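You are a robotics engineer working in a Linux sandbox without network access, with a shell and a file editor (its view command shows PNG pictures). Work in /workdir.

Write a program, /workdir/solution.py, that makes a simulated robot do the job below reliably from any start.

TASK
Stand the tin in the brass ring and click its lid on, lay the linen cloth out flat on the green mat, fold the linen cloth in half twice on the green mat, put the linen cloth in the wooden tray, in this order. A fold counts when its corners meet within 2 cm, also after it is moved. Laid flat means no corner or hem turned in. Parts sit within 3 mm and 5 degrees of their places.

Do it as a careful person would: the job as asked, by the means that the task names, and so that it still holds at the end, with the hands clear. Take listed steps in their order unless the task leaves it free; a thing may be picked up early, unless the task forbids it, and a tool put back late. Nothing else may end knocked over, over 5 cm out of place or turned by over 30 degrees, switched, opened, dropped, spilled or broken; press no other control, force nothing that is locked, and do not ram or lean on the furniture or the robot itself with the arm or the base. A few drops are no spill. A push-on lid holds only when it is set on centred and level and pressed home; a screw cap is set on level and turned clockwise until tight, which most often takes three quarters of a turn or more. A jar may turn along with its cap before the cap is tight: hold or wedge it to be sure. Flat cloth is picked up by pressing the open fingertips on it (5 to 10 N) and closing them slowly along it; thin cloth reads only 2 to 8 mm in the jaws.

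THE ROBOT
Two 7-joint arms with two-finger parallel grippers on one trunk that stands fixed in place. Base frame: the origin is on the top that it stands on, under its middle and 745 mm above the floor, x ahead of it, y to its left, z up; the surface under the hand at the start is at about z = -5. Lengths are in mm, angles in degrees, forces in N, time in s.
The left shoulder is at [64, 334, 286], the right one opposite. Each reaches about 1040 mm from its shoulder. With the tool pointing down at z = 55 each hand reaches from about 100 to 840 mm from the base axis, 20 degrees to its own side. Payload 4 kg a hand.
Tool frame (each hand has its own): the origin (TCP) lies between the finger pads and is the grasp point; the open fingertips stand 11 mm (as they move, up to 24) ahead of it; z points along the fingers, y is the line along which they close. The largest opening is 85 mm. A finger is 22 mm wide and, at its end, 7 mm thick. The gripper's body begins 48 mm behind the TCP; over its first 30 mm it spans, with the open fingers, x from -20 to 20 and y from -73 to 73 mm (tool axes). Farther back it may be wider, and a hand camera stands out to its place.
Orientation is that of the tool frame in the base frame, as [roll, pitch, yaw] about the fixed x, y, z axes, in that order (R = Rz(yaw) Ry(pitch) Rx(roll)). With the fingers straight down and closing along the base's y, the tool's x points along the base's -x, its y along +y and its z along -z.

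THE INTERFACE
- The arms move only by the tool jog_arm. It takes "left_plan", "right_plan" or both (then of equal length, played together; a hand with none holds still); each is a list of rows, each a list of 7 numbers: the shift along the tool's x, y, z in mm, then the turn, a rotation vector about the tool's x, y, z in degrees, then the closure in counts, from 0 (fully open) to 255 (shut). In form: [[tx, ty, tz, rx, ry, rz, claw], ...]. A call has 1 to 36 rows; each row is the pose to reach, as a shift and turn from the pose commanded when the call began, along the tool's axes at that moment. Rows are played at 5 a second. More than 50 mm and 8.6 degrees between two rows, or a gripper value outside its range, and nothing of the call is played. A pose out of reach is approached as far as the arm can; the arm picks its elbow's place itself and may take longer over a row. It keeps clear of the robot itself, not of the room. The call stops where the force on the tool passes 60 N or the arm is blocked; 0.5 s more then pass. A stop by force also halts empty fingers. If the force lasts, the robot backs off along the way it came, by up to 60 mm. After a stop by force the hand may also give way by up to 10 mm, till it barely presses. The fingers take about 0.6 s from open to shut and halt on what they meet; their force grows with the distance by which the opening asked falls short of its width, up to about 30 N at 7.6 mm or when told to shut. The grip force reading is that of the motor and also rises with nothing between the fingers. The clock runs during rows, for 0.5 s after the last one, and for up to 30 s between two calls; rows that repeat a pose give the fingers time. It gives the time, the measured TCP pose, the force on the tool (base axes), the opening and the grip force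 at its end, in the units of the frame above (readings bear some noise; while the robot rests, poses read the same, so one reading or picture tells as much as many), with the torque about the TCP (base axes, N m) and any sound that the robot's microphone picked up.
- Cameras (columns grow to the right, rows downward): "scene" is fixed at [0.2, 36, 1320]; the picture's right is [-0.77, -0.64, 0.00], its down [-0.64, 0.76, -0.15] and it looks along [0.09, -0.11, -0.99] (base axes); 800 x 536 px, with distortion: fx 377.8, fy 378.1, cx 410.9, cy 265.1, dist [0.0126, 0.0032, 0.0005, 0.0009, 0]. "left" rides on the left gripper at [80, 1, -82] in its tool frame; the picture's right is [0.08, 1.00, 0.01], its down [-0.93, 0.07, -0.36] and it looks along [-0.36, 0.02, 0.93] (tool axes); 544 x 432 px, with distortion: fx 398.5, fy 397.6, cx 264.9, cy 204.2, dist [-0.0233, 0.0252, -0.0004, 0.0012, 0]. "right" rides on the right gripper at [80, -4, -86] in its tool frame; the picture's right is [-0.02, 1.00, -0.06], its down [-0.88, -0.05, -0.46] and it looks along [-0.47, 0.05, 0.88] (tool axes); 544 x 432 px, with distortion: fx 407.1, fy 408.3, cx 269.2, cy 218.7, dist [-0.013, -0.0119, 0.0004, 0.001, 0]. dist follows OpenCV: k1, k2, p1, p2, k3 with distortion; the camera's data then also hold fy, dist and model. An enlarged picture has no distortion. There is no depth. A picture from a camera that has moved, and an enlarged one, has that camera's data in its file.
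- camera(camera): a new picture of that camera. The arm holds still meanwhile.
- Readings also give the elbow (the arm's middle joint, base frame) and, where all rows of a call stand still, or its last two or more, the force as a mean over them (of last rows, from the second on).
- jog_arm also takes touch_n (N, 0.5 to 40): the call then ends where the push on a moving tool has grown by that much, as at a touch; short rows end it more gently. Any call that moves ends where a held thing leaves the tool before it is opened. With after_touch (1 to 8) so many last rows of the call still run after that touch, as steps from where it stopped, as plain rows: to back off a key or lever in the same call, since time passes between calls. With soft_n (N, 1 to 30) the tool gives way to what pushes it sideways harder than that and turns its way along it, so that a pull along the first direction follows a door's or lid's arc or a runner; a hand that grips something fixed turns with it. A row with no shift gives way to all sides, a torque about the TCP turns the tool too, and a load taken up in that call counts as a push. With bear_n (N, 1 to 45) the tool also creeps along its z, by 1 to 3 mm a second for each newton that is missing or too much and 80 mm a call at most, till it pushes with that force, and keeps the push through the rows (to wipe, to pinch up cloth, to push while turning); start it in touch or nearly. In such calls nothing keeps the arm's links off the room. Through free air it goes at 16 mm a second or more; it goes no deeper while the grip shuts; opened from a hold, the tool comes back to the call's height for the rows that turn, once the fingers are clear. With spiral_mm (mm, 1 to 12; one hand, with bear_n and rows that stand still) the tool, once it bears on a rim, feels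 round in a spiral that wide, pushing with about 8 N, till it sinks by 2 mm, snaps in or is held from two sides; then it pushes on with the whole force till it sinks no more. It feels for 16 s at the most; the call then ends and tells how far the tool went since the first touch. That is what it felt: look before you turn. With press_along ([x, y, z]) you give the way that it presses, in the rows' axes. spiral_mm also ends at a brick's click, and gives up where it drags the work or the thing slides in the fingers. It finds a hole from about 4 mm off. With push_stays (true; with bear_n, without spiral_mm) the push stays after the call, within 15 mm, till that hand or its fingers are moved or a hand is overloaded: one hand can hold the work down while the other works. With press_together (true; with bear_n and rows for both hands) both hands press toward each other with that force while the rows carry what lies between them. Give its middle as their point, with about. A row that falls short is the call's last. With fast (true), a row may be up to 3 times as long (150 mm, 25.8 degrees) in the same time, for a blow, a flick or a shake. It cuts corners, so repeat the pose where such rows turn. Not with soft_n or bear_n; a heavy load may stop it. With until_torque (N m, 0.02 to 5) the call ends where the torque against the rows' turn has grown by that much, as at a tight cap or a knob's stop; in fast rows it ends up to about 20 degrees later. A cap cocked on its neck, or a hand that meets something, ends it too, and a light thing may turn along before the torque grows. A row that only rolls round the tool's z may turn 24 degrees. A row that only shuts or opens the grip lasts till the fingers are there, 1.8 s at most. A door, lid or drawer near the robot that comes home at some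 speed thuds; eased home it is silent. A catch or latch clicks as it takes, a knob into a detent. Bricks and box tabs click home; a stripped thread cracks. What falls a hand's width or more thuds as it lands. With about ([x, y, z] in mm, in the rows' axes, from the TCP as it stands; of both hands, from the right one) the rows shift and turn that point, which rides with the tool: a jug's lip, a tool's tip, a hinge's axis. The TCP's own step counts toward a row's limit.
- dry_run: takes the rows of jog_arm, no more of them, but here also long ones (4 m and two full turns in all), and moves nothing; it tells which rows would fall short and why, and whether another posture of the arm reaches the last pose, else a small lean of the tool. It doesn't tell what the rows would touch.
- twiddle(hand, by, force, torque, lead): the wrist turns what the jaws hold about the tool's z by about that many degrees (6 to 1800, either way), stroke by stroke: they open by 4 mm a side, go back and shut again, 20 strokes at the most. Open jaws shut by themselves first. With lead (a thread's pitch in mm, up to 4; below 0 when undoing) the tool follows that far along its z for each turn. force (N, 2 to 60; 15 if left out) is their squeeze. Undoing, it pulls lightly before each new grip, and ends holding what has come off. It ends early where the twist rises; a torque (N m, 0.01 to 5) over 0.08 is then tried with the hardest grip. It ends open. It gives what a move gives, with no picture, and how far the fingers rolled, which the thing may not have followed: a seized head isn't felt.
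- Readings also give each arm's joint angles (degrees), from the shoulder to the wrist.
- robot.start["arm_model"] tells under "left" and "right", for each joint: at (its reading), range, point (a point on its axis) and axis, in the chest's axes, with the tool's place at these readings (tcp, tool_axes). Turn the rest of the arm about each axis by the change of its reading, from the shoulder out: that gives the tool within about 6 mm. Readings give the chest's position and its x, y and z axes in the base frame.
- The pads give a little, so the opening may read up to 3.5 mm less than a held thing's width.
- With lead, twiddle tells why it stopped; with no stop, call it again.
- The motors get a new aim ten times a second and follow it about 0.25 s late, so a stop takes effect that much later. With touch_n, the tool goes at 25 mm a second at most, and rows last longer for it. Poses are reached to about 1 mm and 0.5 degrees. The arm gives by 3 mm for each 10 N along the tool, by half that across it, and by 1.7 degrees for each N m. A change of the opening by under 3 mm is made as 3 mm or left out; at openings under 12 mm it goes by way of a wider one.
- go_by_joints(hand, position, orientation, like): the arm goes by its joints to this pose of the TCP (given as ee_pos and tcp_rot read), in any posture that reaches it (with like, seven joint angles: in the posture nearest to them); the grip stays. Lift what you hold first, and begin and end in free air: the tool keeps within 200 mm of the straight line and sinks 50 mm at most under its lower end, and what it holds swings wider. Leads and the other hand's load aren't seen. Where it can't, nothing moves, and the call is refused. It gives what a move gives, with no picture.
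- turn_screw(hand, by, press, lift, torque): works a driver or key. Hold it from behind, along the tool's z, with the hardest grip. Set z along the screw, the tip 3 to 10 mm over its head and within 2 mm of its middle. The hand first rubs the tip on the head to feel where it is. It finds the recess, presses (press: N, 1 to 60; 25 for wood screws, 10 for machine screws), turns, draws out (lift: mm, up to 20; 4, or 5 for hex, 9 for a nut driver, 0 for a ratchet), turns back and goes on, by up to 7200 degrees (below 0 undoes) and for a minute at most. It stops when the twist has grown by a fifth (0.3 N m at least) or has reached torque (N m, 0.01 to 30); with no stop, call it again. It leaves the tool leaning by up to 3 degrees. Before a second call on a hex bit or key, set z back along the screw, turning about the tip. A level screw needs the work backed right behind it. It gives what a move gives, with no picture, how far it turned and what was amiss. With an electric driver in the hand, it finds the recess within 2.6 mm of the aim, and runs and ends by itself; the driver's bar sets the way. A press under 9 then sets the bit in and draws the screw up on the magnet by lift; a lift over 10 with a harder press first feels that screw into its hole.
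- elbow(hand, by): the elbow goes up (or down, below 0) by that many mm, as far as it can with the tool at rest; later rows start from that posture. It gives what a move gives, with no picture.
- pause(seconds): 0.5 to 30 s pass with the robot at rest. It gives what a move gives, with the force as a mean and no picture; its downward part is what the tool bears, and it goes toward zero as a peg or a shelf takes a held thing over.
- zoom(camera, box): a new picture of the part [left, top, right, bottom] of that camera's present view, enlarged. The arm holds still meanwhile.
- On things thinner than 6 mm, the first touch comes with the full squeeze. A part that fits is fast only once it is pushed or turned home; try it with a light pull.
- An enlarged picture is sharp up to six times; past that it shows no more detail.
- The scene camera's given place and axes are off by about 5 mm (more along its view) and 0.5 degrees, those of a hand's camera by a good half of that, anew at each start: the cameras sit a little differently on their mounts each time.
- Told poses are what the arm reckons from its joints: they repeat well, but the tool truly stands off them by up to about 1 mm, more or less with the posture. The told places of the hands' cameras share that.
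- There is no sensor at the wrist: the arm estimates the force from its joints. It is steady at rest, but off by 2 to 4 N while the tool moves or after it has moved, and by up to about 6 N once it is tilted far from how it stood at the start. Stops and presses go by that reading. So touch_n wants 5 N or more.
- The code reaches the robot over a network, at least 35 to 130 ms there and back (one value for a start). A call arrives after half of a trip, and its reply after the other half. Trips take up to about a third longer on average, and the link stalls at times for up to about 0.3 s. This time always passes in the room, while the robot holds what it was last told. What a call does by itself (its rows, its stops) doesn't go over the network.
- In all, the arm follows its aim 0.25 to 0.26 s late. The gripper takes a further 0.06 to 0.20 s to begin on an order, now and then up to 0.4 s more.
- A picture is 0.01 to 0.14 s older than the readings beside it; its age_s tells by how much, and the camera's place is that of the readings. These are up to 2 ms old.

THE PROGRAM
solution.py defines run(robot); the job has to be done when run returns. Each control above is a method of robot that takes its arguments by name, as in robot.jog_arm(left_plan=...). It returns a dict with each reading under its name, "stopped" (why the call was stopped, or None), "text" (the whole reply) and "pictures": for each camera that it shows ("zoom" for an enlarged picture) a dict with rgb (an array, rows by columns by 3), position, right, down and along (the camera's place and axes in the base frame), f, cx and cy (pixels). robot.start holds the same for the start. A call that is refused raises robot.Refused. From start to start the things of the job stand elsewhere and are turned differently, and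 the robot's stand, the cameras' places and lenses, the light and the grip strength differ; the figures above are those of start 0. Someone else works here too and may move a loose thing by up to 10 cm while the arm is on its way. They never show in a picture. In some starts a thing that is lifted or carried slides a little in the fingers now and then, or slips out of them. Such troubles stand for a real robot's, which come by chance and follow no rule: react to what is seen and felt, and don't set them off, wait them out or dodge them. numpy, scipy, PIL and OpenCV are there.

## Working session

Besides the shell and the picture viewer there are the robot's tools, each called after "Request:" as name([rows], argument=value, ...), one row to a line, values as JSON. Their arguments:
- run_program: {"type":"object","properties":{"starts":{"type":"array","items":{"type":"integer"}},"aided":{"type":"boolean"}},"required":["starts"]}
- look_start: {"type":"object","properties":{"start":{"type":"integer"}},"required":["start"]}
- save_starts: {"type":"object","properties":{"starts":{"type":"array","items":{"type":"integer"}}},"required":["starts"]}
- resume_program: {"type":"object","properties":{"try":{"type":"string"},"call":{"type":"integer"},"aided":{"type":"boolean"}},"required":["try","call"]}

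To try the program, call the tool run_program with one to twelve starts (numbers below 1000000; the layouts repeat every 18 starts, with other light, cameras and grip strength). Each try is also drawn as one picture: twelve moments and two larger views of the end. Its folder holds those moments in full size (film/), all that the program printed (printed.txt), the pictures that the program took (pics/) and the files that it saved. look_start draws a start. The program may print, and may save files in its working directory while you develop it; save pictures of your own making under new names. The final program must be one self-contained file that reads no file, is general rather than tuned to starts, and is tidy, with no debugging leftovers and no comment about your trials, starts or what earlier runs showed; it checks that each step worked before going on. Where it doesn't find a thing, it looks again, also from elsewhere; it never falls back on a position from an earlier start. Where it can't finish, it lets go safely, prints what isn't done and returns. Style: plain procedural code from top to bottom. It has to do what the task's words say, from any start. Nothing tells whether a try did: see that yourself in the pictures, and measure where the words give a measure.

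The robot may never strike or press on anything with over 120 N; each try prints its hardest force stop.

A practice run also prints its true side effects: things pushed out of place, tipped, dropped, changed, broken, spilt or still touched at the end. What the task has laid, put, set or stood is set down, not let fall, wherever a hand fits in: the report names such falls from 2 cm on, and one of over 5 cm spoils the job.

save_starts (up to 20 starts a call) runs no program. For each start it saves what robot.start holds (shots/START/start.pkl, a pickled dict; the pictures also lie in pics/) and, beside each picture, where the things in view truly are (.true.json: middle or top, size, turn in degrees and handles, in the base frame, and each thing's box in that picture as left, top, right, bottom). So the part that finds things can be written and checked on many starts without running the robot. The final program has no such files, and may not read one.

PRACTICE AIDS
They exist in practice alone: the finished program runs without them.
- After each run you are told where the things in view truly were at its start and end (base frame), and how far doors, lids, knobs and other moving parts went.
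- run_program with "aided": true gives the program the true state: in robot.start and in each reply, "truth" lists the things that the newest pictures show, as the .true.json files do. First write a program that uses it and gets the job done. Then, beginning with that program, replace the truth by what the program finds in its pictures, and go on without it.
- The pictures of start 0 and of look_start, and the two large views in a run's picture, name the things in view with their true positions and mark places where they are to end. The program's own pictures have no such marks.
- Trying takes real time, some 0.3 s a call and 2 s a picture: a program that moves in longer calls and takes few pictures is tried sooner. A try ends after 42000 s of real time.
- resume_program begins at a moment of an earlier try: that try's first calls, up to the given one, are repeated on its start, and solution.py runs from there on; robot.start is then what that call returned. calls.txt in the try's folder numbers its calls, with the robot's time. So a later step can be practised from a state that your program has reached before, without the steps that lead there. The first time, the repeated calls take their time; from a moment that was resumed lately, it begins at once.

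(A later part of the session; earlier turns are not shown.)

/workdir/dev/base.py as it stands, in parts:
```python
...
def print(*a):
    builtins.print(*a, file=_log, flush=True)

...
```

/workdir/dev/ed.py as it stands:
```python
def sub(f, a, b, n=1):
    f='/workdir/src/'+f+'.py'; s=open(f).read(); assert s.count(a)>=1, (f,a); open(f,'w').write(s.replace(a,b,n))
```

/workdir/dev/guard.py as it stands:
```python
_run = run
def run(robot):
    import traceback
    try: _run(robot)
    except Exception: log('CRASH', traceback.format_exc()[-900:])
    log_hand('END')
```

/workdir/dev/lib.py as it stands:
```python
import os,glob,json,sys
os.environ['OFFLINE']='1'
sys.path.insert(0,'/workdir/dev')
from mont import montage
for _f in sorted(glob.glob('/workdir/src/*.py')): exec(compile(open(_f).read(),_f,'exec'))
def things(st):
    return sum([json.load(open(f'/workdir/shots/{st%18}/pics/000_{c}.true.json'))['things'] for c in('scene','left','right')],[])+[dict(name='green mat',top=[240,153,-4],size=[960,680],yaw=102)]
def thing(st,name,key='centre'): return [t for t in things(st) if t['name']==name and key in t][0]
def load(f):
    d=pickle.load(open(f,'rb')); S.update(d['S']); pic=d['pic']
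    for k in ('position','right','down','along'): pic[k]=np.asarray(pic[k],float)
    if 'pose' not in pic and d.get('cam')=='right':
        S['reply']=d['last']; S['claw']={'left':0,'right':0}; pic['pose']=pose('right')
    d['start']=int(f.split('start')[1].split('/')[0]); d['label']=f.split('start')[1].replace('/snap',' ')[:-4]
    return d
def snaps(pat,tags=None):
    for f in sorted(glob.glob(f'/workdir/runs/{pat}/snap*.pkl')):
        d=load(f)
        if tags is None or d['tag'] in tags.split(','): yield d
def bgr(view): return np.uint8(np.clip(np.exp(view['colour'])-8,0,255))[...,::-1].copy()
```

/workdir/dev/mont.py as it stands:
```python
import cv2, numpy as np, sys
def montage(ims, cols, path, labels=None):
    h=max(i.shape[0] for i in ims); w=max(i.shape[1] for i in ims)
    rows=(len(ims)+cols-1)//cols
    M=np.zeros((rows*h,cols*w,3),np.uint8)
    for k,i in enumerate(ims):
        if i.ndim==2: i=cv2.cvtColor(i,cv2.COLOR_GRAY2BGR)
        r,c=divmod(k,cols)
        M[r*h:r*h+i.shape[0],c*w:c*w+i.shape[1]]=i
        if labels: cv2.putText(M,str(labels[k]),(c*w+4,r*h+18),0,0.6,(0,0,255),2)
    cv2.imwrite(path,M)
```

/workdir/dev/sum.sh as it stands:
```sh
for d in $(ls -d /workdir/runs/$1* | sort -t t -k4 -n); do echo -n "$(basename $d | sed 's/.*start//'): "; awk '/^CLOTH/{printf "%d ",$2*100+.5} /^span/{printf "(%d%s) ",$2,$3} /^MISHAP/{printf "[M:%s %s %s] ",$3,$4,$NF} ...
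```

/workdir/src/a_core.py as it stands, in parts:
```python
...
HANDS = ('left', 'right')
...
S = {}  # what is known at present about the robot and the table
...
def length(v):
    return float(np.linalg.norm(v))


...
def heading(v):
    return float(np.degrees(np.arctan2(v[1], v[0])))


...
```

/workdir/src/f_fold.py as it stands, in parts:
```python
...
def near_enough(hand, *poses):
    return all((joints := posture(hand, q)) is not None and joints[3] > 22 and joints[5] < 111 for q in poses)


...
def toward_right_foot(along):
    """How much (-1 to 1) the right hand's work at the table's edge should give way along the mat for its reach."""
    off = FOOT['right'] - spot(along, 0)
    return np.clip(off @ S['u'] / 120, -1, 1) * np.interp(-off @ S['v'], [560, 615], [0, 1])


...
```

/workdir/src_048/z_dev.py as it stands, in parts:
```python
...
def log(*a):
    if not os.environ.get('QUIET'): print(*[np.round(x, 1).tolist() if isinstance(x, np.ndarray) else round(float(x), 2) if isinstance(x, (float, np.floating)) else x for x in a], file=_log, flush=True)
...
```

```bash
cd /workdir/dev; python3 - <<'E'
from ed import sub
sub('f_fold', "angle, opening, 0, splays[hand]) for hand in HANDS}", "angle, opening, last[hand], splays[hand]) for hand in HANDS}")
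sub('f_fold', "near_enough(hand, *around, shutting[-1])", "near_enough(hand, *around, *shutting)")
sub('f_fold', "joints[3] > 22 and", "joints[3] > 19 and")
sub('f_fold', "splays = {'left': 14 + 16 * abs(give), 'right': 10 * give}", "splays = {'left': 14 - 16 * give, 'right': 10 * give}")
sub('f_fold', "heading(S['u']), toward_right_foot(front[1] @ S['u'])", "heading(S['u']), min(toward_right_foot(front[1] @ S['u']), 0)")
sub('f_fold', "for out, height in ((rim - 22, half + 20), (half / 2, 45))", "for out, height in ((rim - 25, half + 35), (half / 2 + 5, 45))")
E
python3 geo3.py; python3 geo3.py 1 | awk 'NR%4==0' | sed -n '4p;7p;15p;17p;18p'; cd ..; sh dev/sum.sh 045 | sed 's/{[^}]*}//g' | cut -c1-420
```

```text
0 tilts,splays [([60, 25], [14, 0]), ([60, 27], [14, 0])] {}
1 tilts,splays [([60, 30], [14, 0]), ([60, 30], [14, 0])] {}
2 tilts,splays [([60, 27], [14, 0]), ([60, 29], [18, 0])] {}
3 tilts,splays [([60, 13], [14, 0]), ([60, 14], [18, 4])] {('f1', 'l'): (2, ([154, -172, -13], [137, 0, 8, -18])), ('pu', 'l'): (7, ([146, -155, -20], [136, 0, 7, 75]))}
4 tilts,splays [([60, 33], [14, 0]), ([60, 35], [30, 0])] {}
5 tilts,splays [([60, 39], [14, 0]), ([60, 40], [29, 0])] {}
6 tilts,splays [([60, 20], [14, 0]), ([60, 21], [28, 14])] {}
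7 tilts,splays [([60, 35], [14, 0]), ([60, 36], [14, 0])] {}
8 tilts,splays [([60, 42], [14, 0]), ([60, 42], [22, 0])] {}
9 tilts,splays [([60, 34], [14, 0]), ([60, 35], [25, 0])] {}
10 tilts,splays [([60, 44], [14, 0]), ([60, 44], [14, 0])] {}
11 tilts,splays [([60, 34], [14, 0]), ([60, 35], [20, 0])] {}
12 tilts,splays [([60, 43], [14, 0]), ([60, 44], [19, 0])] {}
13 tilts,splays [([60, 42], [14, 0]), ([60, 43], [21, 0])] {}
14 tilts,splays [([60, 37], [14, 0]), ([60, 39], [32, 0])] {}
15 tilts,splays [([60, 21], [14, 0]), ([60, 23], [14, 0])] {}
16 tilts,splays [([60, 37], [14, 0]), ([60, 38], [51, 0])] {}
17 tilts,splays [([36, 16], [25, -7]), ([55, 15], [43, -16])] {}
     [[122, -33, 74, 91], [116, -41, 61, 100], [112, -38, 64, 98], [131, -44, 55, 74], [110, -42, 41, 34], [68, -28, 48, 1], [76, -41, 41, 33], [83, -38, 47, 29]]
     [[128, -45, 69, 99], [120, -56, 59, 112], [117, -52, 62, 108], [136, -62, 48, 88], [110, -57, 33, 50], [48, -29, 50, 7], [50, -40, 47, 29], [54, -40, 50, 32]]
     [[120, -63, 71, 93], [110, -70, 66, 104], [110, -68, 66, 103], [123, -73, 47, 86], [96, -55, 31, 42], [25, -22, 54, -5], [34, -35, 47, 18], [42, -37, 48, 23]]
     [[128, -81, 72, 113], [116, -89, 71, 125], [114, -86, 71, 121], [133, -109, 51, 124], [106, -121, 26, 109], [32, -26, 27, 0], [33, -52, 26, 33], [37, -58, 29, 42]]
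     [[48, -49, 106, 68], [21, -52, 107, 63], [29, -51, 105, 67], [63, -49, 89, 80], [84, -55, 66, 84], [81, -61, 53, 73], [50, -55, 63, 72], [44, -52, 70, 67]]
47: tin lid  31 F 37 (191g) 48 (193g) 56 (229g) 64 (230g) 65 (226g) 68 (248g) 67 (227g) 66 (277g) 70 (240g) 81 [M:fingers got cloth] 80 (298I) 72 (203g) 72 SH 31 (290g) 43 (160g) 75 (299O) 78 PB 98 (314O) 79 PB 97 (302I) 90 (313O) 76 PB 99 FOLD1 50  49 47 24 FOLD2 28  [M:folded cloth's meet] <<<run_path>.GiveUp: the cloth could not be folded and put away neatly>> t=1467 rt=2838
49: tin lid  26 F 26 (193g) 27 (220g) 48 (243g) 73 (313O) 69 PB 87 (308O) 71 PB 87 (311O) 73 PB 87 (311O) 73 PB 88 (310O) 72 PB 88 (277g) 91 (315O) 80 PB 95 (305I) 96 FOLD1 48  47 46 23 FOLD2 25  [M:folded cloth's meet] <<<run_path>.GiveUp: the cloth could not be folded and put away neatly>> t=1141 rt=2010
50: tin lid SLIP lid  27 F 36 (324g) 45 (279g) 76 (312O) 81 PB 99 PB 99 FOLD1 51  50 47 24 FOLD2 26  25 25 TRAY 27  t=683 rt=1159
51: tin lid  28 F 36 (315g) 42 (278g) 70 (314O) 77 PB 94 (317I) 97 FOLD1 50  50 47 22 FOLD2 27  [M:folded cloth's meet] <<<run_path>.GiveUp: the cloth could not be folded and put away neatly>> t=596 rt=1081
52: tin spiral lid  25 F 33 (259g) 51 (281I) 72 (321O) 75 PB 96 PB 97 FOLD1 49  48 47 25 FOLD2 27  [M:folded cloth's meet] <<<run_path>.GiveUp: the cloth could not be folded and put away neatly>> t=606 rt=1043
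53: tin lid  29 F 42 (234g) 63 (207g) 59 (218g) 57 (209g) 59 (219g) 62 (215g) 60 (221g) 61 (214g) 60 (218g) 64 (260g) 70 (226g) 64 (272g) 66 SH 41 (194g) 63 (272g) 68 (266g) 74 (269g) 72 (302O) 73 PB 92 (309O) 74 PB 93 (310O) 79 PB <<<run_path>.GiveUp: the cloth would not lie flat>> t=1288 rt=2602
57: tin lid  27 F 42 (277g) 81 (275I) 94 (311I) 96 FOLD1 49  48 47 23 FOLD2 28  [M:folded cloth's meet] <<<run_path>.GiveUp: the cloth could not be folded and put away neatly>> t=517 rt=897
58: tin lid <<<run_path>.GiveUp: the table's edge was not felt>> t=202 rt=170
60: tin spiral lid  30 F [M:fingers got cloth] 31 F 30 (324g) 44 (230g) 64 (269g) 85 (310O) 81 PB 100 PB 100 FOLD1 51  51 50 24 FOLD2 26  [M:folded cloth's meet] <<<run_path>.GiveUp: the cloth could not be folded and put away neatly>> t=652 rt=1169
63: tin spiral lid  26 F 20 (207g) 48 (297O) 75 PB 95 (309I) 100 FOLD1 50  49 45 22 FOLD2 27  [M:folded cloth's meet] <<<run_path>.GiveUp: the cloth could not be folded and put away neatly>> t=583 rt=1099
64: tin lid  23 F 29 (297g) 66 (307O) 73 PB 91 (311I) 88 PB 89 (310O) 79 PB 94 (322I) 95 PB 95 (305I) 97 (306I) 99 (305I) 97 SH 47 (246g) 68 (308O) 75 PB 92 (311O) 77 PB 93 (309I) 96 PB 96 (308I) 93 (300O) 83 PB <<<run_path>.GiveUp: the cloth would not lie flat>> t=1421 rt=2460
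66: tin lid  28 F 38 (252g) 57 (300g) 76 (311I) 79 (315I) 94 (310I) 94 (308I) 94 (309I) 94 (294g) 91 (301I) 93 (297I) 93 (306I) 95 (321I) 95 SH 35 PI 33 (295g) 57 (290g) 86 (301I) 90 (287O) 77 PB 92 (304I) 93 (308I) 93 (307I) 94 (306I) <<<run_path>.GiveUp: the cloth would not lie flat>> t=1586 rt=2944
```

```bash
cd /workdir; cat src/*.py dev/guard.py > solution.py; python3 -m pyflakes solution.py 2>/dev/null | head
```

```text
(no output)
```

Request:
run_program(starts=[72,73,74,75,76,77,78,80,82,87,88,89], aided=true)

```text
start 72: the program ran to its end; ended at 909 s after 380 calls; force stops 0; side effects: none; picture: runs/049_start72/film.png
truly, at the start (base frame, mm): wooden tray middle [666.0, -291.0, 7.0], turned 144.0 degrees; wax tin middle [653.0, -318.0, 16.0], turned 144.0 degrees; tin lid middle [591.0, -261.0, 7.0], turned 144.0 degrees; linen cloth middle [444.0, -433.0, 14.0], its own corners [[457.0, -403.0, -5.0], [446.0, -303.0, 8.0], [365.0, -498.0, -5.0], [478.0, -510.0, -5.0]], 28% lying open; green mat top [102.0, -75.0, -5.0], turned 139.0 degrees; wooden tray top [635.0, -269.0, 1.0], turned 144.0 degrees; letter i block middle [655.0, -537.0, 6.0], turned 164.0 degrees; wooden reglet middle [666.0, -614.0, 6.0], turned 139.0 degrees; metal furniture bar middle [660.0, -663.0, 6.0], turned 141.0 degrees; spring quoin middle [606.0, -728.0, 12.0], turned 87.0 degrees; star block middle [728.0, -530.0, 6.0], turned 172.0 degrees; letter b block middle [808.0, -588.0, 6.0], turned 155.0 degrees
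truly, at the end (base frame, mm): wooden tray middle [667.0, -291.0, 7.0], turned 144.0 degrees; wax tin middle [742.0, -370.0, 16.0], turned 144.0 degrees; tin lid middle [742.0, -370.0, 27.0], turned 144.0 degrees; linen cloth middle [656.0, -273.0, 8.0], its own corners [[636.0, -148.0, 4.0], [625.0, -188.0, 1.0], [667.0, -179.0, 1.0], [641.0, -152.0, 7.0]], 27% lying open; green mat top [102.0, -75.0, -5.0], turned 139.0 degrees; wooden tray top [636.0, -269.0, 1.0], turned 144.0 degrees; letter i block middle [655.0, -537.0, 6.0], turned 164.0 degrees; star block middle [728.0, -530.0, 6.0], turned 172.0 degrees; wooden reglet middle [666.0, -614.0, 6.0], turned 139.0 degrees; metal furniture bar middle [660.0, -663.0, 6.0], turned 141.0 degrees

start 73: the program ran to its end; ended at 628 s after 256 calls; force stops 0; side effects: none; picture: runs/049_start73/film.png
truly, at the start (base frame, mm): wooden tray middle [588.0, -295.0, 5.0], turned 134.0 degrees; wax tin middle [569.0, -322.0, 15.0], turned 134.0 degrees; tin lid middle [515.0, -250.0, 5.0], turned 134.0 degrees; linen cloth middle [436.0, -510.0, 15.0], its own corners [[452.0, -484.0, -7.0], [451.0, -386.0, -3.0], [346.0, -565.0, -7.0], [467.0, -601.0, 3.0]], 27% lying open; wooden tray top [559.0, -265.0, -1.0], turned 134.0 degrees; spring quoin middle [434.0, -676.0, 10.0], turned 157.0 degrees; metal furniture bar middle [499.0, -657.0, 3.0], turned 127.0 degrees; letter i block middle [555.0, -537.0, 4.0], turned 110.0 degrees; wooden reglet middle [590.0, -638.0, 3.0], turned 151.0 degrees; star block middle [653.0, -540.0, 3.0], turned 112.0 degrees; letter b block middle [705.0, -620.0, 4.0], turned 158.0 degrees; type chase middle [703.0, -791.0, 5.0], turned 146.0 degrees
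truly, at the end (base frame, mm): wooden tray middle [588.0, -295.0, 5.0], turned 134.0 degrees; wax tin middle [652.0, -393.0, 15.0], turned 136.0 degrees; tin lid middle [652.0, -393.0, 27.0], turned 139.0 degrees; linen cloth middle [338.0, 87.0, -3.0], its own corners [[326.0, 186.0, -7.0], [337.0, 191.0, 6.0], [325.0, 203.0, -9.0], [333.0, 195.0, -9.0]], 26% lying open; wooden tray top [560.0, -265.0, -1.0], turned 134.0 degrees; letter i block middle [555.0, -537.0, 4.0], turned 110.0 degrees; star block middle [653.0, -540.0, 3.0], turned 112.0 degrees; wooden reglet middle [590.0, -638.0, 3.0], turned 151.0 degrees; metal furniture bar middle [499.0, -657.0, 3.0], turned 127.0 degrees; letter b block middle [705.0, -620.0, 4.0], turned 158.0 degrees

start 74: the program ran to its end; ended at 1564 s after 601 calls; force stops 0; side effects: none; picture: runs/049_start74/film.png
truly, at the start (base frame, mm): wooden tray middle [629.0, -328.0, 6.0], turned 125.0 degrees; wax tin middle [607.0, -351.0, 16.0], turned 125.0 degrees; tin lid middle [564.0, -272.0, 6.0], turned 125.0 degrees; linen cloth middle [490.0, -532.0, 14.0], its own corners [[518.0, -520.0, -6.0], [517.0, -413.0, 9.0], [377.0, -574.0, -6.0], [512.0, -599.0, -6.0]], 25% lying open; green mat top [139.0, -99.0, -7.0], turned 132.0 degrees; wooden tray top [605.0, -294.0, 0.0], turned 125.0 degrees; letter i block middle [626.0, -632.0, 4.0], turned 113.0 degrees; metal furniture bar middle [547.0, -702.0, 4.0], turned 148.0 degrees
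truly, at the end (base frame, mm): wooden tray middle [629.0, -328.0, 6.0], turned 125.0 degrees; wax tin middle [678.0, -434.0, 16.0], turned 126.0 degrees; tin lid middle [678.0, -434.0, 28.0], turned 126.0 degrees; linen cloth middle [342.0, -133.0, -1.0], its own corners [[369.0, 63.0, 3.0], [194.0, -74.0, -3.0], [302.0, -186.0, 13.0], [476.0, -66.0, 1.0]], 57% lying open; green mat top [139.0, -99.0, -7.0], turned 132.0 degrees; wooden tray top [606.0, -294.0, 0.0], turned 125.0 degrees

start 75: the program ran to its end; ended at 564 s after 239 calls; force stops 0; side effects: none; picture: runs/049_start75/film.png
truly, at the start (base frame, mm): wooden tray middle [683.0, -161.0, 8.0], turned 149.0 degrees; wax tin middle [672.0, -189.0, 17.0], turned 149.0 degrees; tin lid middle [604.0, -136.0, 8.0], turned 149.0 degrees; linen cloth middle [493.0, -361.0, 17.0], its own corners [[508.0, -340.0, -4.0], [500.0, -236.0, 10.0], [395.0, -400.0, -4.0], [558.0, -458.0, -4.0]], 27% lying open; green mat top [123.0, -26.0, -4.0], turned 145.0 degrees; wooden tray top [650.0, -141.0, 2.0], turned 149.0 degrees; letter i block middle [726.0, -385.0, 7.0], turned 137.0 degrees; wooden reglet middle [724.0, -490.0, 5.0], turned 164.0 degrees; star block middle [781.0, -446.0, 7.0], turned 145.0 degrees
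truly, at the end (base frame, mm): wooden tray middle [683.0, -161.0, 8.0], turned 149.0 degrees; wax tin middle [764.0, -234.0, 17.0], turned 149.0 degrees; tin lid middle [764.0, -234.0, 29.0], turned 149.0 degrees; linen cloth middle [655.0, -133.0, 6.0], its own corners [[624.0, -33.0, 5.0], [631.0, -25.0, 2.0], [627.0, -25.0, 2.0], [632.0, -27.0, 9.0]], 25% lying open; green mat top [123.0, -26.0, -4.0], turned 145.0 degrees; wooden tray top [650.0, -141.0, 2.0], turned 149.0 degrees; letter i block middle [726.0, -385.0, 7.0], turned 137.0 degrees; star block middle [781.0, -446.0, 7.0], turned 145.0 degrees; wooden reglet middle [724.0, -490.0, 5.0], turned 164.0 degrees

start 76: the program ran to its end; ended at 615 s after 249 calls; force stops 0; side effects: none; picture: runs/049_start76/film.png
truly, at the start (base frame, mm): wooden tray middle [644.0, -445.0, 6.0], turned 128.0 degrees; wax tin middle [623.0, -469.0, 16.0], turned 128.0 degrees; tin lid middle [576.0, -392.0, 6.0], turned 128.0 degrees; linen cloth middle [450.0, -635.0, 16.0], its own corners [[475.0, -615.0, -6.0], [486.0, -520.0, 1.0], [343.0, -680.0, -6.0], [489.0, -713.0, -6.0]], 25% lying open; green mat top [128.0, -130.0, -6.0], turned 129.0 degrees; wooden tray top [619.0, -413.0, 0.0], turned 128.0 degrees; letter i block middle [558.0, -634.0, 5.0], turned 102.0 degrees; metal furniture bar middle [517.0, -777.0, 4.0], turned 118.0 degrees; star block middle [663.0, -690.0, 4.0], turned 137.0 degrees
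truly, at the end (base frame, mm): wooden tray middle [649.0, -440.0, 6.0], turned 128.0 degrees; wax tin middle [704.0, -542.0, 16.0], turned 143.0 degrees; tin lid middle [704.0, -542.0, 28.0], turned 128.0 degrees; linen cloth middle [377.0, -37.0, -2.0], its own corners [[392.0, 72.0, -4.0], [407.0, 59.0, -6.0], [409.0, 66.0, -5.0], [396.0, 76.0, -5.0]], 25% lying open; green mat top [128.0, -130.0, -6.0], turned 129.0 degrees; wooden tray top [624.0, -408.0, 0.0], turned 128.0 degrees; letter i block middle [558.0, -634.0, 5.0], turned 102.0 degrees; star block middle [663.0, -690.0, 4.0], turned 137.0 degrees; metal furniture bar middle [517.0, -777.0, 4.0], turned 118.0 degrees; wooden reglet middle [627.0, -799.0, 4.0], turned 130.0 degrees

start 77: the program ran to its end; ended at 122 s after 60 calls; force stops 0; side effects: none; picture: runs/049_start77/film.png
truly, at the start (base frame, mm): wooden tray middle [606.0, -463.0, 4.0], turned 131.0 degrees; wax tin middle [588.0, -484.0, 12.0], turned 131.0 degrees; tin lid middle [543.0, -418.0, 4.0], turned 131.0 degrees; linen cloth middle [386.0, -656.0, 11.0], its own corners [[420.0, -635.0, -7.0], [411.0, -532.0, 19.0], [271.0, -677.0, -7.0], [414.0, -756.0, -7.0]], 27% lying open; green mat top [107.0, -165.0, -7.0], turned 130.0 degrees; wooden tray top [583.0, -436.0, -1.0], turned 131.0 degrees; letter i block middle [561.0, -643.0, 5.0], turned 159.0 degrees
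truly, at the end (base frame, mm): wooden tray middle [606.0, -469.0, 4.0], turned 129.0 degrees; wax tin middle [663.0, -565.0, 21.0], turned -22.0 degrees; tin lid middle [545.0, -423.0, 4.0], turned 129.0 degrees; linen cloth middle [386.0, -656.0, 11.0], its own corners [[420.0, -635.0, -7.0], [411.0, -532.0, 19.0], [271.0, -677.0, -7.0], [414.0, -756.0, -7.0]], 27% lying open; green mat top [107.0, -165.0, -7.0], turned 130.0 degrees; wooden tray top [584.0, -441.0, -1.0], turned 129.0 degrees; letter i block middle [561.0, -643.0, 5.0], turned 159.0 degrees; star block middle [664.0, -702.0, 5.0], turned 172.0 degrees; wooden reglet middle [545.0, -733.0, 3.0], turned 156.0 degrees

start 78: the program ran to its end; ended at 1515 s after 620 calls; force stops 0; side effects: none; picture: runs/049_start78/film.png
truly, at the start (base frame, mm): wooden tray middle [743.0, -280.0, 4.0], turned 138.0 degrees; wax tin middle [726.0, -306.0, 13.0], turned 138.0 degrees; tin lid middle [669.0, -240.0, 4.0], turned 138.0 degrees; linen cloth middle [573.0, -529.0, 10.0], its own corners [[606.0, -513.0, -8.0], [633.0, -403.0, 8.0], [483.0, -568.0, -8.0], [584.0, -673.0, -8.0]], 30% lying open; green mat top [176.0, -103.0, -8.0], turned 142.0 degrees; wooden tray top [714.0, -254.0, -2.0], turned 138.0 degrees; letter i block middle [749.0, -516.0, 4.0], turned 172.0 degrees; wooden reglet middle [749.0, -591.0, 2.0], turned 148.0 degrees; spring quoin middle [683.0, -696.0, 9.0], turned 113.0 degrees
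truly, at the end (base frame, mm): wooden tray middle [743.0, -280.0, 4.0], turned 138.0 degrees; wax tin middle [810.0, -369.0, 13.0], turned 138.0 degrees; tin lid middle [810.0, -369.0, 26.0], turned 138.0 degrees; linen cloth middle [347.0, -39.0, -6.0], its own corners [[579.0, -9.0, 1.0], [319.0, 193.0, -5.0], [116.0, -67.0, -2.0], [378.0, -271.0, -8.0]], 98% lying open; green mat top [176.0, -103.0, -8.0], turned 142.0 degrees; wooden tray top [714.0, -254.0, -2.0], turned 138.0 degrees

start 80: the program ran to its end; ended at 916 s after 364 calls; force stops 0; side effects: none; picture: runs/049_start80/film.png
truly, at the start (base frame, mm): wooden tray middle [542.0, -462.0, 7.0], turned 127.0 degrees; wax tin middle [521.0, -484.0, 16.0], turned 127.0 degrees; tin lid middle [478.0, -411.0, 7.0], turned 127.0 degrees; linen cloth middle [301.0, -586.0, 16.0], its own corners [[329.0, -569.0, -4.0], [347.0, -467.0, 3.0], [199.0, -608.0, -4.0], [257.0, -715.0, -4.0]], 31% lying open; green mat top [81.0, -131.0, -5.0], turned 123.0 degrees; wooden tray top [518.0, -432.0, 2.0], turned 127.0 degrees; letter i block middle [512.0, -685.0, 6.0], turned 83.0 degrees
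truly, at the end (base frame, mm): wooden tray middle [542.0, -462.0, 7.0], turned 127.0 degrees; wax tin middle [591.0, -561.0, 16.0], turned 118.0 degrees; tin lid middle [591.0, -561.0, 28.0], turned 127.0 degrees; linen cloth middle [345.0, -68.0, -1.0], its own corners [[342.0, 35.0, -3.0], [339.0, 33.0, -4.0], [328.0, 45.0, 3.0], [328.0, 47.0, -2.0]], 26% lying open; green mat top [81.0, -131.0, -5.0], turned 123.0 degrees; wooden tray top [519.0, -432.0, 2.0], turned 127.0 degrees; letter i block middle [512.0, -685.0, 6.0], turned 83.0 degrees; star block middle [597.0, -746.0, 8.0], turned 101.0 degrees; wooden reglet middle [528.0, -824.0, 6.0], turned 87.0 degrees; letter b block middle [624.0, -810.0, 7.0], turned 102.0 degrees

start 82: the program ran to its end; ended at 863 s after 354 calls; force stops 0; side effects: none; picture: runs/049_start82/film.png
truly, at the start (base frame, mm): wooden tray middle [495.0, -425.0, 12.0], turned 128.0 degrees; wax tin middle [474.0, -448.0, 21.0], turned 128.0 degrees; tin lid middle [428.0, -372.0, 12.0], turned 128.0 degrees; linen cloth middle [252.0, -601.0, 22.0], its own corners [[280.0, -612.0, 0.0], [328.0, -510.0, 14.0], [151.0, -623.0, 0.0], [274.0, -681.0, 0.0]], 23% lying open; green mat top [24.0, -88.0, -1.0], turned 123.0 degrees; wooden tray top [471.0, -393.0, 6.0], turned 128.0 degrees; letter i block middle [406.0, -661.0, 11.0], turned 155.0 degrees; wooden reglet middle [387.0, -721.0, 9.0], turned 147.0 degrees; star block middle [502.0, -705.0, 11.0], turned 101.0 degrees; spring quoin middle [308.0, -780.0, 17.0], turned 109.0 degrees
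truly, at the end (base frame, mm): wooden tray middle [496.0, -425.0, 12.0], turned 128.0 degrees; wax tin middle [546.0, -526.0, 21.0], turned 127.0 degrees; tin lid middle [546.0, -526.0, 33.0], turned 127.0 degrees; linen cloth middle [486.0, -386.0, 8.0], its own corners [[496.0, -275.0, 10.0], [499.0, -283.0, 6.0], [500.0, -277.0, 7.0], [494.0, -272.0, 8.0]], 26% lying open; green mat top [24.0, -88.0, -1.0], turned 123.0 degrees; wooden tray top [471.0, -393.0, 6.0], turned 128.0 degrees; letter i block middle [406.0, -661.0, 11.0], turned 155.0 degrees; star block middle [502.0, -705.0, 11.0], turned 101.0 degrees; wooden reglet middle [387.0, -721.0, 9.0], turned 147.0 degrees

start 87: the program ran to its end; ended at 820 s after 327 calls; force stops 0; side effects: none; picture: runs/049_start87/film.png
truly, at the start (base frame, mm): wooden tray middle [689.0, -278.0, 6.0], turned 140.0 degrees; wax tin middle [674.0, -304.0, 15.0], turned 140.0 degrees; tin lid middle [615.0, -241.0, 6.0], turned 140.0 degrees; linen cloth middle [447.0, -466.0, 15.0], its own corners [[473.0, -452.0, -5.0], [467.0, -355.0, -5.0], [338.0, -500.0, -5.0], [482.0, -579.0, -5.0]], 28% lying open; green mat top [127.0, -68.0, -6.0], turned 138.0 degrees; wooden tray top [660.0, -253.0, 0.0], turned 140.0 degrees; spring quoin middle [591.0, -729.0, 10.0], turned 157.0 degrees; wooden reglet middle [663.0, -578.0, 5.0], turned 124.0 degrees; metal furniture bar middle [677.0, -705.0, 4.0], turned 110.0 degrees; letter i block middle [668.0, -491.0, 6.0], turned 109.0 degrees; star block middle [744.0, -535.0, 5.0], turned 113.0 degrees
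truly, at the end (base frame, mm): wooden tray middle [690.0, -277.0, 6.0], turned 140.0 degrees; wax tin middle [759.0, -363.0, 15.0], turned 140.0 degrees; tin lid middle [759.0, -363.0, 27.0], turned 140.0 degrees; linen cloth middle [668.0, -240.0, 4.0], its own corners [[657.0, -131.0, 2.0], [657.0, -128.0, 1.0], [660.0, -137.0, 16.0], [657.0, -151.0, 8.0]], 26% lying open; green mat top [127.0, -68.0, -6.0], turned 138.0 degrees; wooden tray top [660.0, -252.0, 0.0], turned 140.0 degrees; letter i block middle [668.0, -491.0, 6.0], turned 109.0 degrees; star block middle [744.0, -535.0, 5.0], turned 113.0 degrees; wooden reglet middle [663.0, -578.0, 5.0], turned 124.0 degrees

start 88: the program ran to its end; ended at 777 s after 306 calls; force stops 0; side effects: none; picture: runs/049_start88/film.png
truly, at the start (base frame, mm): wooden tray middle [658.0, -556.0, 3.0], turned 125.0 degrees; wax tin middle [636.0, -577.0, 12.0], turned 125.0 degrees; tin lid middle [595.0, -501.0, 3.0], turned 125.0 degrees; linen cloth middle [443.0, -681.0, 11.0], its own corners [[457.0, -765.0, -7.0], [475.0, -554.0, -9.0], [439.0, -618.0, -9.0], [463.0, -734.0, -9.0]], 25% lying open; green mat top [127.0, -156.0, -9.0], turned 125.0 degrees; wooden tray top [636.0, -524.0, -3.0], turned 125.0 degrees; letter i block middle [528.0, -686.0, 2.0], turned 136.0 degrees; star block middle [592.0, -784.0, 3.0], turned 109.0 degrees; wooden reglet middle [553.0, -828.0, 0.0], turned 112.0 degrees; metal furniture bar middle [493.0, -852.0, 1.0], turned 120.0 degrees; spring quoin middle [408.0, -848.0, 8.0], turned 72.0 degrees; letter b block middle [661.0, -817.0, 2.0], turned 145.0 degrees
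truly, at the end (base frame, mm): wooden tray middle [658.0, -556.0, 3.0], turned 125.0 degrees; wax tin middle [703.0, -657.0, 12.0], turned 125.0 degrees; tin lid middle [703.0, -657.0, 24.0], turned 124.0 degrees; linen cloth middle [404.0, -54.0, -6.0], its own corners [[430.0, 46.0, -9.0], [431.0, 49.0, -7.0], [421.0, 62.0, -6.0], [419.0, 51.0, 4.0]], 25% lying open; green mat top [127.0, -156.0, -9.0], turned 125.0 degrees; wooden tray top [636.0, -524.0, -3.0], turned 125.0 degrees; letter i block middle [528.0, -685.0, 2.0], turned 136.0 degrees; star block middle [592.0, -784.0, 3.0], turned 109.0 degrees; letter b block middle [661.0, -817.0, 2.0], turned 145.0 degrees; wooden reglet middle [553.0, -828.0, 0.0], turned 112.0 degrees; metal furniture bar middle [493.0, -852.0, 1.0], turned 120.0 degrees; spring quoin middle [408.0, -848.0, 8.0], turned 72.0 degrees

start 89: the program ran to its end; ended at 701 s after 299 calls; force stops 0; side effects: none; picture: runs/049_start89/film.png
truly, at the start (base frame, mm): wooden tray middle [558.0, -339.0, 8.0], turned 97.0 degrees; wax tin middle [530.0, -347.0, 16.0], turned 97.0 degrees; tin lid middle [529.0, -266.0, 8.0], turned 97.0 degrees; linen cloth middle [250.0, -366.0, 13.0], its own corners [[288.0, -373.0, -3.0], [365.0, -292.0, 9.0], [125.0, -330.0, -3.0], [171.0, -448.0, -3.0]], 29% lying open; green mat top [240.0, 153.0, -4.0], turned 102.0 degrees; wooden tray top [553.0, -303.0, 2.0], turned 97.0 degrees; letter i block middle [409.0, -547.0, 8.0], turned 110.0 degrees; metal furniture bar middle [311.0, -607.0, 6.0], turned 95.0 degrees; wooden reglet middle [385.0, -665.0, 6.0], turned 86.0 degrees; spring quoin middle [230.0, -630.0, 12.0], turned 75.0 degrees; star block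 middle [501.0, -634.0, 8.0], turned 142.0 degrees; letter b block middle [437.0, -705.0, 7.0], turned 108.0 degrees
truly, at the end (base frame, mm): wooden tray middle [557.0, -334.0, 8.0], turned 97.0 degrees; wax tin middle [550.0, -437.0, 16.0], turned 92.0 degrees; tin lid middle [550.0, -437.0, 27.0], turned 96.0 degrees; linen cloth middle [548.0, -315.0, 10.0], its own corners [[620.0, -214.0, 3.0], [520.0, -402.0, 5.0], [573.0, -382.0, 2.0], [623.0, -204.0, 2.0]], 26% lying open; green mat top [240.0, 153.0, -4.0], turned 102.0 degrees; wooden tray top [553.0, -297.0, 2.0], turned 97.0 degrees; letter i block middle [409.0, -547.0, 8.0], turned 110.0 degrees; star block middle [501.0, -634.0, 8.0], turned 142.0 degrees; metal furniture bar middle [311.0, -607.0, 6.0], turned 95.0 degrees
```

```bash
cd /workdir; cat > dev/sum.sh <<'E'
for d in $(ls -d /workdir/runs/$1* | sort -t t -k4 -n); do echo -n "$(basename $d | sed 's/.*start//'): "; awk '/^CLOTH/{if(!f)printf "%d ",$2*100+.5} /^span/{printf "(%d%s) ",$2,$3} /^MISHAP/{f=0;printf "[M:%s %s %s] ",$3,$4,$NF} /^pull back/{printf "PB "} /^pull in/{printf "PI "} /^fetch/{printf "F "} /^shake/{printf "SH "} /^FOLD/{f=1;printf "%s ",$1} /^NOTE/{$1="";printf "{%s } ",$0} /^TRAY/{printf "TRAY "} /out of reach/{printf "OOR "} /refused/{printf "REF "} /^seated/{printf "spiral "} /^moved/{printf "moved "} /left the tool/{printf "SLIP "} /^take/{printf "%s ",$2} /Error|GiveUp:|Mishap:/{printf "<<%s>> ",substr($0,length($0)-30)} /^END r/{printf "t=%d rt=%s",$4,$6}' $d/log.txt | sed 's/\.0//g; s/excess //g; s/, / /g; s/wavy /w/g; s/blunt /b/g; s/gap /G/g; s/{ edge [0-9]* }//; s/{ /{/g; s/ }/}/g'; echo; done
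E
sh dev/sum.sh 049; cut -c1-200 runs/049_start77/log.txt | tail -42
```

```text
72: tin lid  28 F 28 (253g) 69 (267g) 85 (277I) 86 (300I) 96 (308O) 81 PB 97 (309O) 80 PB 98 (307O) 82 PB 98 FOLD1 {[-2 3] w1 b3 G18} l r FOLD2 {[6 -1 4 6] w5 b6 G18} {[2 8] w4 b5 G20} l r TRAY {[1 24 6 -1] w12 b10 G44} t=908 rt=1665
73: tin SLIP tin lid  27 F 41 (274g) 70 (272g) 75 (308I) 87 (295I) 95 FOLD1 {[-9 6] w4 b3 G11} l r FOLD2 {[12 -1 -2 7] w9 b6 G20} {[-0 11] w9 b6 G23} [M:folded cloth edge] <<t be folded and put away neatly>> t=627 rt=1184
74: tin SLIP tin lid SLIP lid  25 F 43 (208g) 85 PI 72 (289g) 87 (300O) 73 PB 96 (301I) 96 (306I) 97 (305I) 97 (311I) 97 (310I) 98 (308I) 98 (309I) 98 SH 41 (168g) 66 (216g) 58 (190g) 61 (221g) 58 (223g) 59 (210g) 60 (219g) 58 (200g) 61 (236g) 58 (201g) <<p: the cloth would not lie flat>> t=1563 rt=2846
75: tin lid  27 F 36 (247g) 92 (305O) 80 PB 97 FOLD1 {[-2 2] w3 b4 G10} l r FOLD2 {[1 -4 1 7] w2 b4 G12} {[2 3] w2 b2 G16} l r TRAY {[-3 3 4 -6] w3 b6 G11} t=563 rt=1061
76: tin lid spiral  25 F 34 (271g) 59 (266g) 80 (310O) 80 PB 100 PB 100 FOLD1 {[3 0] w2 b2 G14} l r FOLD2 {[7 2 -5 3] w6 b8 G24} {[-7 11] w6 b8 G20} [M:folded cloth edge] <<t be folded and put away neatly>> t=614 rt=1102
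77: tin SLIP <<: the tin could not be made out>> t=122 rt=99
78: tin lid  30 F 39 (389g) 41 (252g) 33 (210g) 31 (209g) 30 (228g) 29 (212g) 27 (214g) 28 (213g) 28 (197g) 26 (292g) 27 (329g) 36 (250g) 48 SH 37 PI 36 (241g) 71 (253g) 82 (296I) 83 (300I) 85 (314I) 85 (306I) 93 (315I) 95 (303I) 96 (284I) <<p: the cloth would not lie flat>> t=1514 rt=3317
80: tin SLIP tin SLIP tin lid  31 F 39 (304g) 54 (292g) 65 (316g) 66 (298g) 68 (301I) 76 (312I) 76 (310O) 79 PB 99 FOLD1 {[-2 -1] w3 b5 G6} l r FOLD2 {[5 -5 -2 5] w2 b4 G19} {[4 5] w8 b7 G18} [M:folded cloth edge] <<t be folded and put away neatly>> t=915 rt=1713
82: tin lid  23 F 30 (252g) 62 (306O) 77 PB 99 PB 98 (307I) 95 PB 97 PB 98 (308I) 98 PB 100 PB 100 FOLD1 {[-2 1] w3 b2 G7} l r FOLD2 REF {[3 -3 -2 4] w2 b4 G15} {[1 6] w2 b3 G16} l r TRAY {[-3 1 -2 3] w2 b4 G12} t=862 rt=1499
87: tin lid  28 F 35 (257g) 49 (238g) 72 (305O) 77 PB 95 (313O) 79 PB 94 (306O) 79 PB 94 FOLD1 {[-0 2] w4 b3 G14} l r FOLD2 {[6 2 4 4] w5 b6 G23} {[4 8] w2 b3 G26} l r TRAY {[0 2 -1 3] w7 b5 G24} t=819 rt=1529
88: tin lid  25 F 36 (264g) 78 (312O) 77 PB 97 PB 99 (310I) 93 (310I) 89 (309O) 79 PB 99 FOLD1 {[0 -1] w3 b3 G13} l r FOLD2 {[2 -3 -1 3] w4 b5 G22} {[2 5] w2 b4 G19} [M:folded cloth edge] <<t be folded and put away neatly>> t=776 rt=1344
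89: tin spiral lid  29 F 31 (221g) 41 (348g) 35 (274g) 78 (316O) 78 PB 99 PB 100 FOLD1 {[2 -2] w2 b3 G7} l r FOLD2 {[6 -3 -2 2] w3 b5 G20} {[0 7] w3 b6 G20} l r TRAY {[-7 -0 -2 1] w10 b8 G223} t=700 rt=1446
  at ring [657.7, -551.1] 28.2
    TRUE wax tin {'centre': [588.0, -484.0, 12.0], 'size': [50.0, 50.0, 28.0], 'yaw': 131.0, 'tilt': 0, 'foot_top_z': [-2.0, 26.0]}
    TRUE tin lid {'centre': [543.0, -418.0, 4.0], 'size': [52.0, 52.0, 11.0], 'yaw': 131.0, 'tilt': 0, 'foot_top_z': [-2.0, 9.0]}
  snap 13  call 34 t 77.4
    round lid 0.49
take tin 64.2 131.0 131.0 0
  snap 14  call 37 t 85.1
    round tin 0.51
gripped 6.0 r t 91.6 rt 72 call 40 [587.7, -485.4, 34.1, 130.6, 0.1, -0.4, 146.4] F [0.5, 0.0, 0.3] w 50.0 31.1 J [-15, 50, 2, 84, -1, 46, -32]
   ! 94.4 {'stopped': 'stopped in row 10 (right hand): the held thing left the tool; the commanded pose is now the measured one'}
  snap 15  call 46 t 105.6
    round tin 0.26
  snap 16  call 48 t 107.6
    round tin 0.14
  snap 17  call 50 t 109.8
    round tin 0.2
  snap 18  call 52 t 112.2
    round tin 0.14
  snap 19  call 54 t 114.5
    round tin 0.19
  snap 20  call 56 t 116.9
    round tin 0.13
  snap 21  call 58 t 119.9
    round tin 0.18
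  snap 22  call 60 t 122.1
    round tin 0.28
CRASH Traceback (most recent call last):
  File "solution.py", line 1669, in run
    try: _run(robot)
         ~~~~^^^^^^^
  File "solution.py", line 1590, in run
    stand_tin_in_ring()
    ~~~~~~~~~~~~~~~~~^^
  File "solution.py", line 747, in stand_tin_in_ring
    xy = locate('tin', S['ring'] if seated else xy)[0]
         ~~~~~~^^^^^^^^^^^^^^^^^^^^^^^^^^^^^^^^^^^^
  File "solution.py", line 576, in locate
    raise GiveUp('the %s could not be made out' % name)
<run_path>.GiveUp: the tin could not be made out

END l t 122.1 rt 99 call 60 [450.3, 400.1, 230.0, 100.2, 0.0, -0.2, 0.0] F [-0.4, -1.5, 1.3] w 85.2 0.0 J [-11, 17, -1, 102, 0, 62, 90]
END r t 122.1 rt 99 call 60 [571.6, -458.6, 306.4, 220.4, 15.7, 13.7, 0.0] F [0.1, 0.6, 0.2] w 84.8 0.1 J [-27, 24, -3, 80, -19, 68, 71]
```

```bash
cd /workdir; cat > dev/folds.py <<'E'
import sys,glob,re,json,numpy as np
# corners after each stage, relative to their mean (u,v)
for d in sorted(glob.glob('/workdir/runs/'+sys.argv[1]+'*')):
    L=open(d+'/log.txt').read().split('\n'); tag=None; out=[]
    for l in L:
        w=l.split(' ')
        if w[0] in ('FOLD1','FOLD2','TRAY','taken','over','pushed','hung','in'): tag=w[0]
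        if w[0]=='taken': out.append('w'+l.split(' w ')[1].split()[0])
        if w[0]=='tilts': out.append('T'+'/'.join(re.findall(r'(-?\d+)',l)[:2]))
        if w[0]=='overhangs': out.append('OH'+str([round(float(x)) for x in re.findall(r'\((-?[\d.]+)\)',l)]))
        if w[0]=='MISHAP': out.append('MISHAP\n   '); tag=None
        if w[0]=='CLOTH' and tag:
            P=np.array(json.loads(l[l.index('[['):]))
            if tag=='FOLD1': order=np.lexsort((P[:,2],P[:,1]>-150))
            P=P[order]
            if len(sys.argv)<3 or tag in sys.argv[2].split(','): out.append(tag+' '+' '.join('%d,%d'%tuple(p[:2]) for p in P)+' |')
            tag=None
    if out: print(d.split('start')[1],*out)
E
python3 dev/folds.py 049 FOLD1,taken,FOLD2,pushed,TRAY
```

```text
72 FOLD1 65,-302 61,-295 61,30 65,33 | T60/25 w2.5 w1.9 taken 63,-298 58,-292 61,31 65,32 | FOLD2 62,-301 61,-297 60,-311 63,-315 | pushed 159,27 153,30 166,29 172,31 | OH[21, 18] T60/28 w1.9 w4.3 taken 145,36 140,33 153,37 159,37 | TRAY -309,-47 -283,-81 -272,-43 -265,-43 |
73 FOLD1 62,-300 56,-301 63,25 66,34 | T60/30 w2.4 w2.4 taken 60,-296 54,-297 62,25 65,34 | FOLD2 63,-302 52,-300 61,-297 62,-314 | pushed 178,17 176,5 172,17 189,16 | OH[10, 17] MISHAP
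   
75 FOLD1 106,-295 101,-304 102,31 97,31 | T60/14 w2.1 w2.1 taken 105,-296 101,-304 99,29 94,29 | FOLD2 107,-302 105,-308 105,-302 97,-307 | pushed 195,30 203,27 194,32 199,23 | OH[24, 18] T60/15 w3.7 w3.9 taken 194,32 201,29 191,36 196,26 | TRAY -243,-46 -240,-49 -245,-47 -242,-57 |
76 FOLD1 65,-296 67,-305 53,33 65,29 | T60/33 w2.1 w2.9 taken 66,-296 70,-302 49,34 60,31 | FOLD2 65,-298 68,-304 51,-318 60,-319 | pushed 134,-4 138,2 153,-8 154,-2 | OH[-1, -31] MISHAP
   
80 FOLD1 66,-297 62,-297 64,36 68,31 | T60/42 w2.0 w3.7 taken 65,-294 62,-295 61,36 63,35 | FOLD2 65,-293 62,-295 63,-311 65,-312 | pushed 175,-31 175,-34 191,-37 192,-35 | OH[-35, 12] MISHAP
   
82 FOLD1 63,-304 66,-309 63,32 67,29 | T60/44 w2.7 w2.7 taken 62,-302 66,-306 62,32 67,29 | FOLD2 62,-303 66,-307 59,-317 64,-316 | pushed 153,28 156,32 166,30 165,33 | OH[28, 22] T60/44 w3.6 w4.1 taken 151,31 155,36 161,36 163,36 | TRAY -241,-50 -237,-45 -233,-48 -229,-48 |
87 FOLD1 74,-302 76,-297 73,27 70,16 | T60/22 w2.8 w4.8 taken 74,-301 76,-296 71,29 61,18 | FOLD2 74,-309 73,-305 70,-298 60,-293 | pushed 193,29 190,29 181,30 178,18 | OH[21, 25] T60/23 w2.8 w2.8 taken 193,30 191,28 187,30 181,17 | TRAY -263,-33 -265,-36 -271,-38 -279,-51 |
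88 FOLD1 65,-302 68,-304 57,22 65,30 | T60/37 w2.5 w2.5 taken 63,-297 66,-300 57,30 65,34 | FOLD2 64,-297 66,-300 55,-308 64,-315 | pushed 144,26 145,28 154,19 162,27 | OH[25, 9] MISHAP
   
89 FOLD1 7,-302 10,-302 7,30 13,32 | T37/16 w2.0 w4.4 taken 7,-301 11,-298 2,21 6,23 | FOLD2 7,-303 10,-300 2,-309 9,-320 | pushed 101,21 98,25 107,16 118,24 | OH[23, 14] T54/17 w1.6 w8.0 taken 101,25 98,29 107,21 117,24 | TRAY -404,-185 -396,-129 -242,-47 -233,-42 |
```

```bash
cd /workdir; cat > dev/sh3.py <<'E'
import sys, glob, os, cv2
sys.path.insert(0,'/workdir/dev')
from mont import montage
# usage: sh3.py run '72:-3,-2 73:-1' W   (indices into the hand-camera/zoom pictures of the try)
fs=[]
for part in sys.argv[2].split():
    sts,idx=part.split(':')
    for st in sts.split(','):
        g=[f for f in sorted(glob.glob(f'/workdir/runs/{sys.argv[1]}_start{st}/pics/*.png'), key=lambda f:int(os.path.basename(f).split('_')[0])) if 'scene' not in f]
        fs+=[g[int(i)] for i in idx.split(',')]
W=int(sys.argv[3]) if len(sys.argv)>3 else 266
ims=[cv2.imread(f) for f in fs]
ims=[i[:, (i.shape[1]-int(i.shape[0]*1.25))//2:(i.shape[1]+int(i.shape[0]*1.25))//2] if i.shape[1]>1.3*i.shape[0] else i for i in ims]
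ims=[cv2.resize(i,(W,int(W*.8)),interpolation=cv2.INTER_AREA) for i in ims]
montage(ims,min(len(ims),int(sys.argv[4]) if len(sys.argv)>4 else 1600//W),'/workdir/out/m1.png',[f.split('/')[3][9:]+':'+os.path.basename(f)[:-4] for f in fs]); print(len(fs))
E
python3 dev/sh3.py 049 '73,76,80,88:-13,-4,-3,-2' 330 4; grep -h '^pushed' runs/049*/log.txt | cut -c1-150
```

```text
16
pushed 1.0 l t 843.0 rt 1525 call 350 [292.8, 21.7, 6.4, 50.0, 0.4, -0.5, 0.0] F [-3.1, -3.1, 3.2] w 85.2 0.4 J [39, 42, -20, 118, 34, 24, 45]
pushed 1.2 l t 612.5 rt 1171 call 248 [266.6, 36.5, 4.9, 44.8, 0.1, 0.1, 0.0] F [-0.7, -0.1, -0.1] w 85.2 0.0 J [41, 41, -20, 123, 37, 22, 45]
pushed 1.0 l t 496.7 rt 895 call 209 [263.9, 118.2, 7.3, 56.2, 0.4, -0.1, 0.0] F [-0.1, -0.7, 2.3] w 85.1 0.0 J [37, 37, -12, 135, 42, 11, 35]
pushed 1.1 l t 599.8 rt 1088 call 241 [314.9, -47.6, 6.5, 39.7, -0.1, 0.1, 0.0] F [-2.8, 0.1, 0.9] w 85.3 0.0 J [42, 47, -21, 104, 28, 34, 60]
pushed 2.4 l t 898.5 rt 1694 call 356 [293.7, -88.3, 9.3, 34.1, 0.2, 0.1, 0.0] F [0.5, -3.1, 2.1] w 85.3 0.1 J [47, 48, -21, 99, 27, 37, 62]
pushed 1.5 l t 792.6 rt 1354 call 324 [234.3, -42.3, 10.7, 34.0, 0.3, -0.4, 0.0] F [-2.3, 0.2, -0.3] w 85.2 0.0 J [50, 43, -21, 114, 31, 28, 52]
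pushed 1.0 l t 753.4 rt 1387 call 297 [296.0, 49.8, 6.3, 49.4, 0.2, -0.1, 0.0] F [-0.8, -1.4, 2.3] w 85.1 0.0 J [35, 41, -20, 122, 36, 23, 46]
pushed 1.1 l t 758.9 rt 1327 call 298 [319.2, -82.0, 3.2, 35.9, -0.4, -0.2, 0.0] F [0.6, -1.2, -0.2] w 84.9 0.0 J [44, 50, -21, 98, 26, 38, 65]
pushed 1.2 l t 637.8 rt 1333 call 269 [464.0, 56.0, 8.0, 13.6, 0.0, -0.0, 0.0] F [0.7, -0.5, 0.4] w 85.2 0.1 J [18, 50, -26, 97, 32, 40, 106]
```

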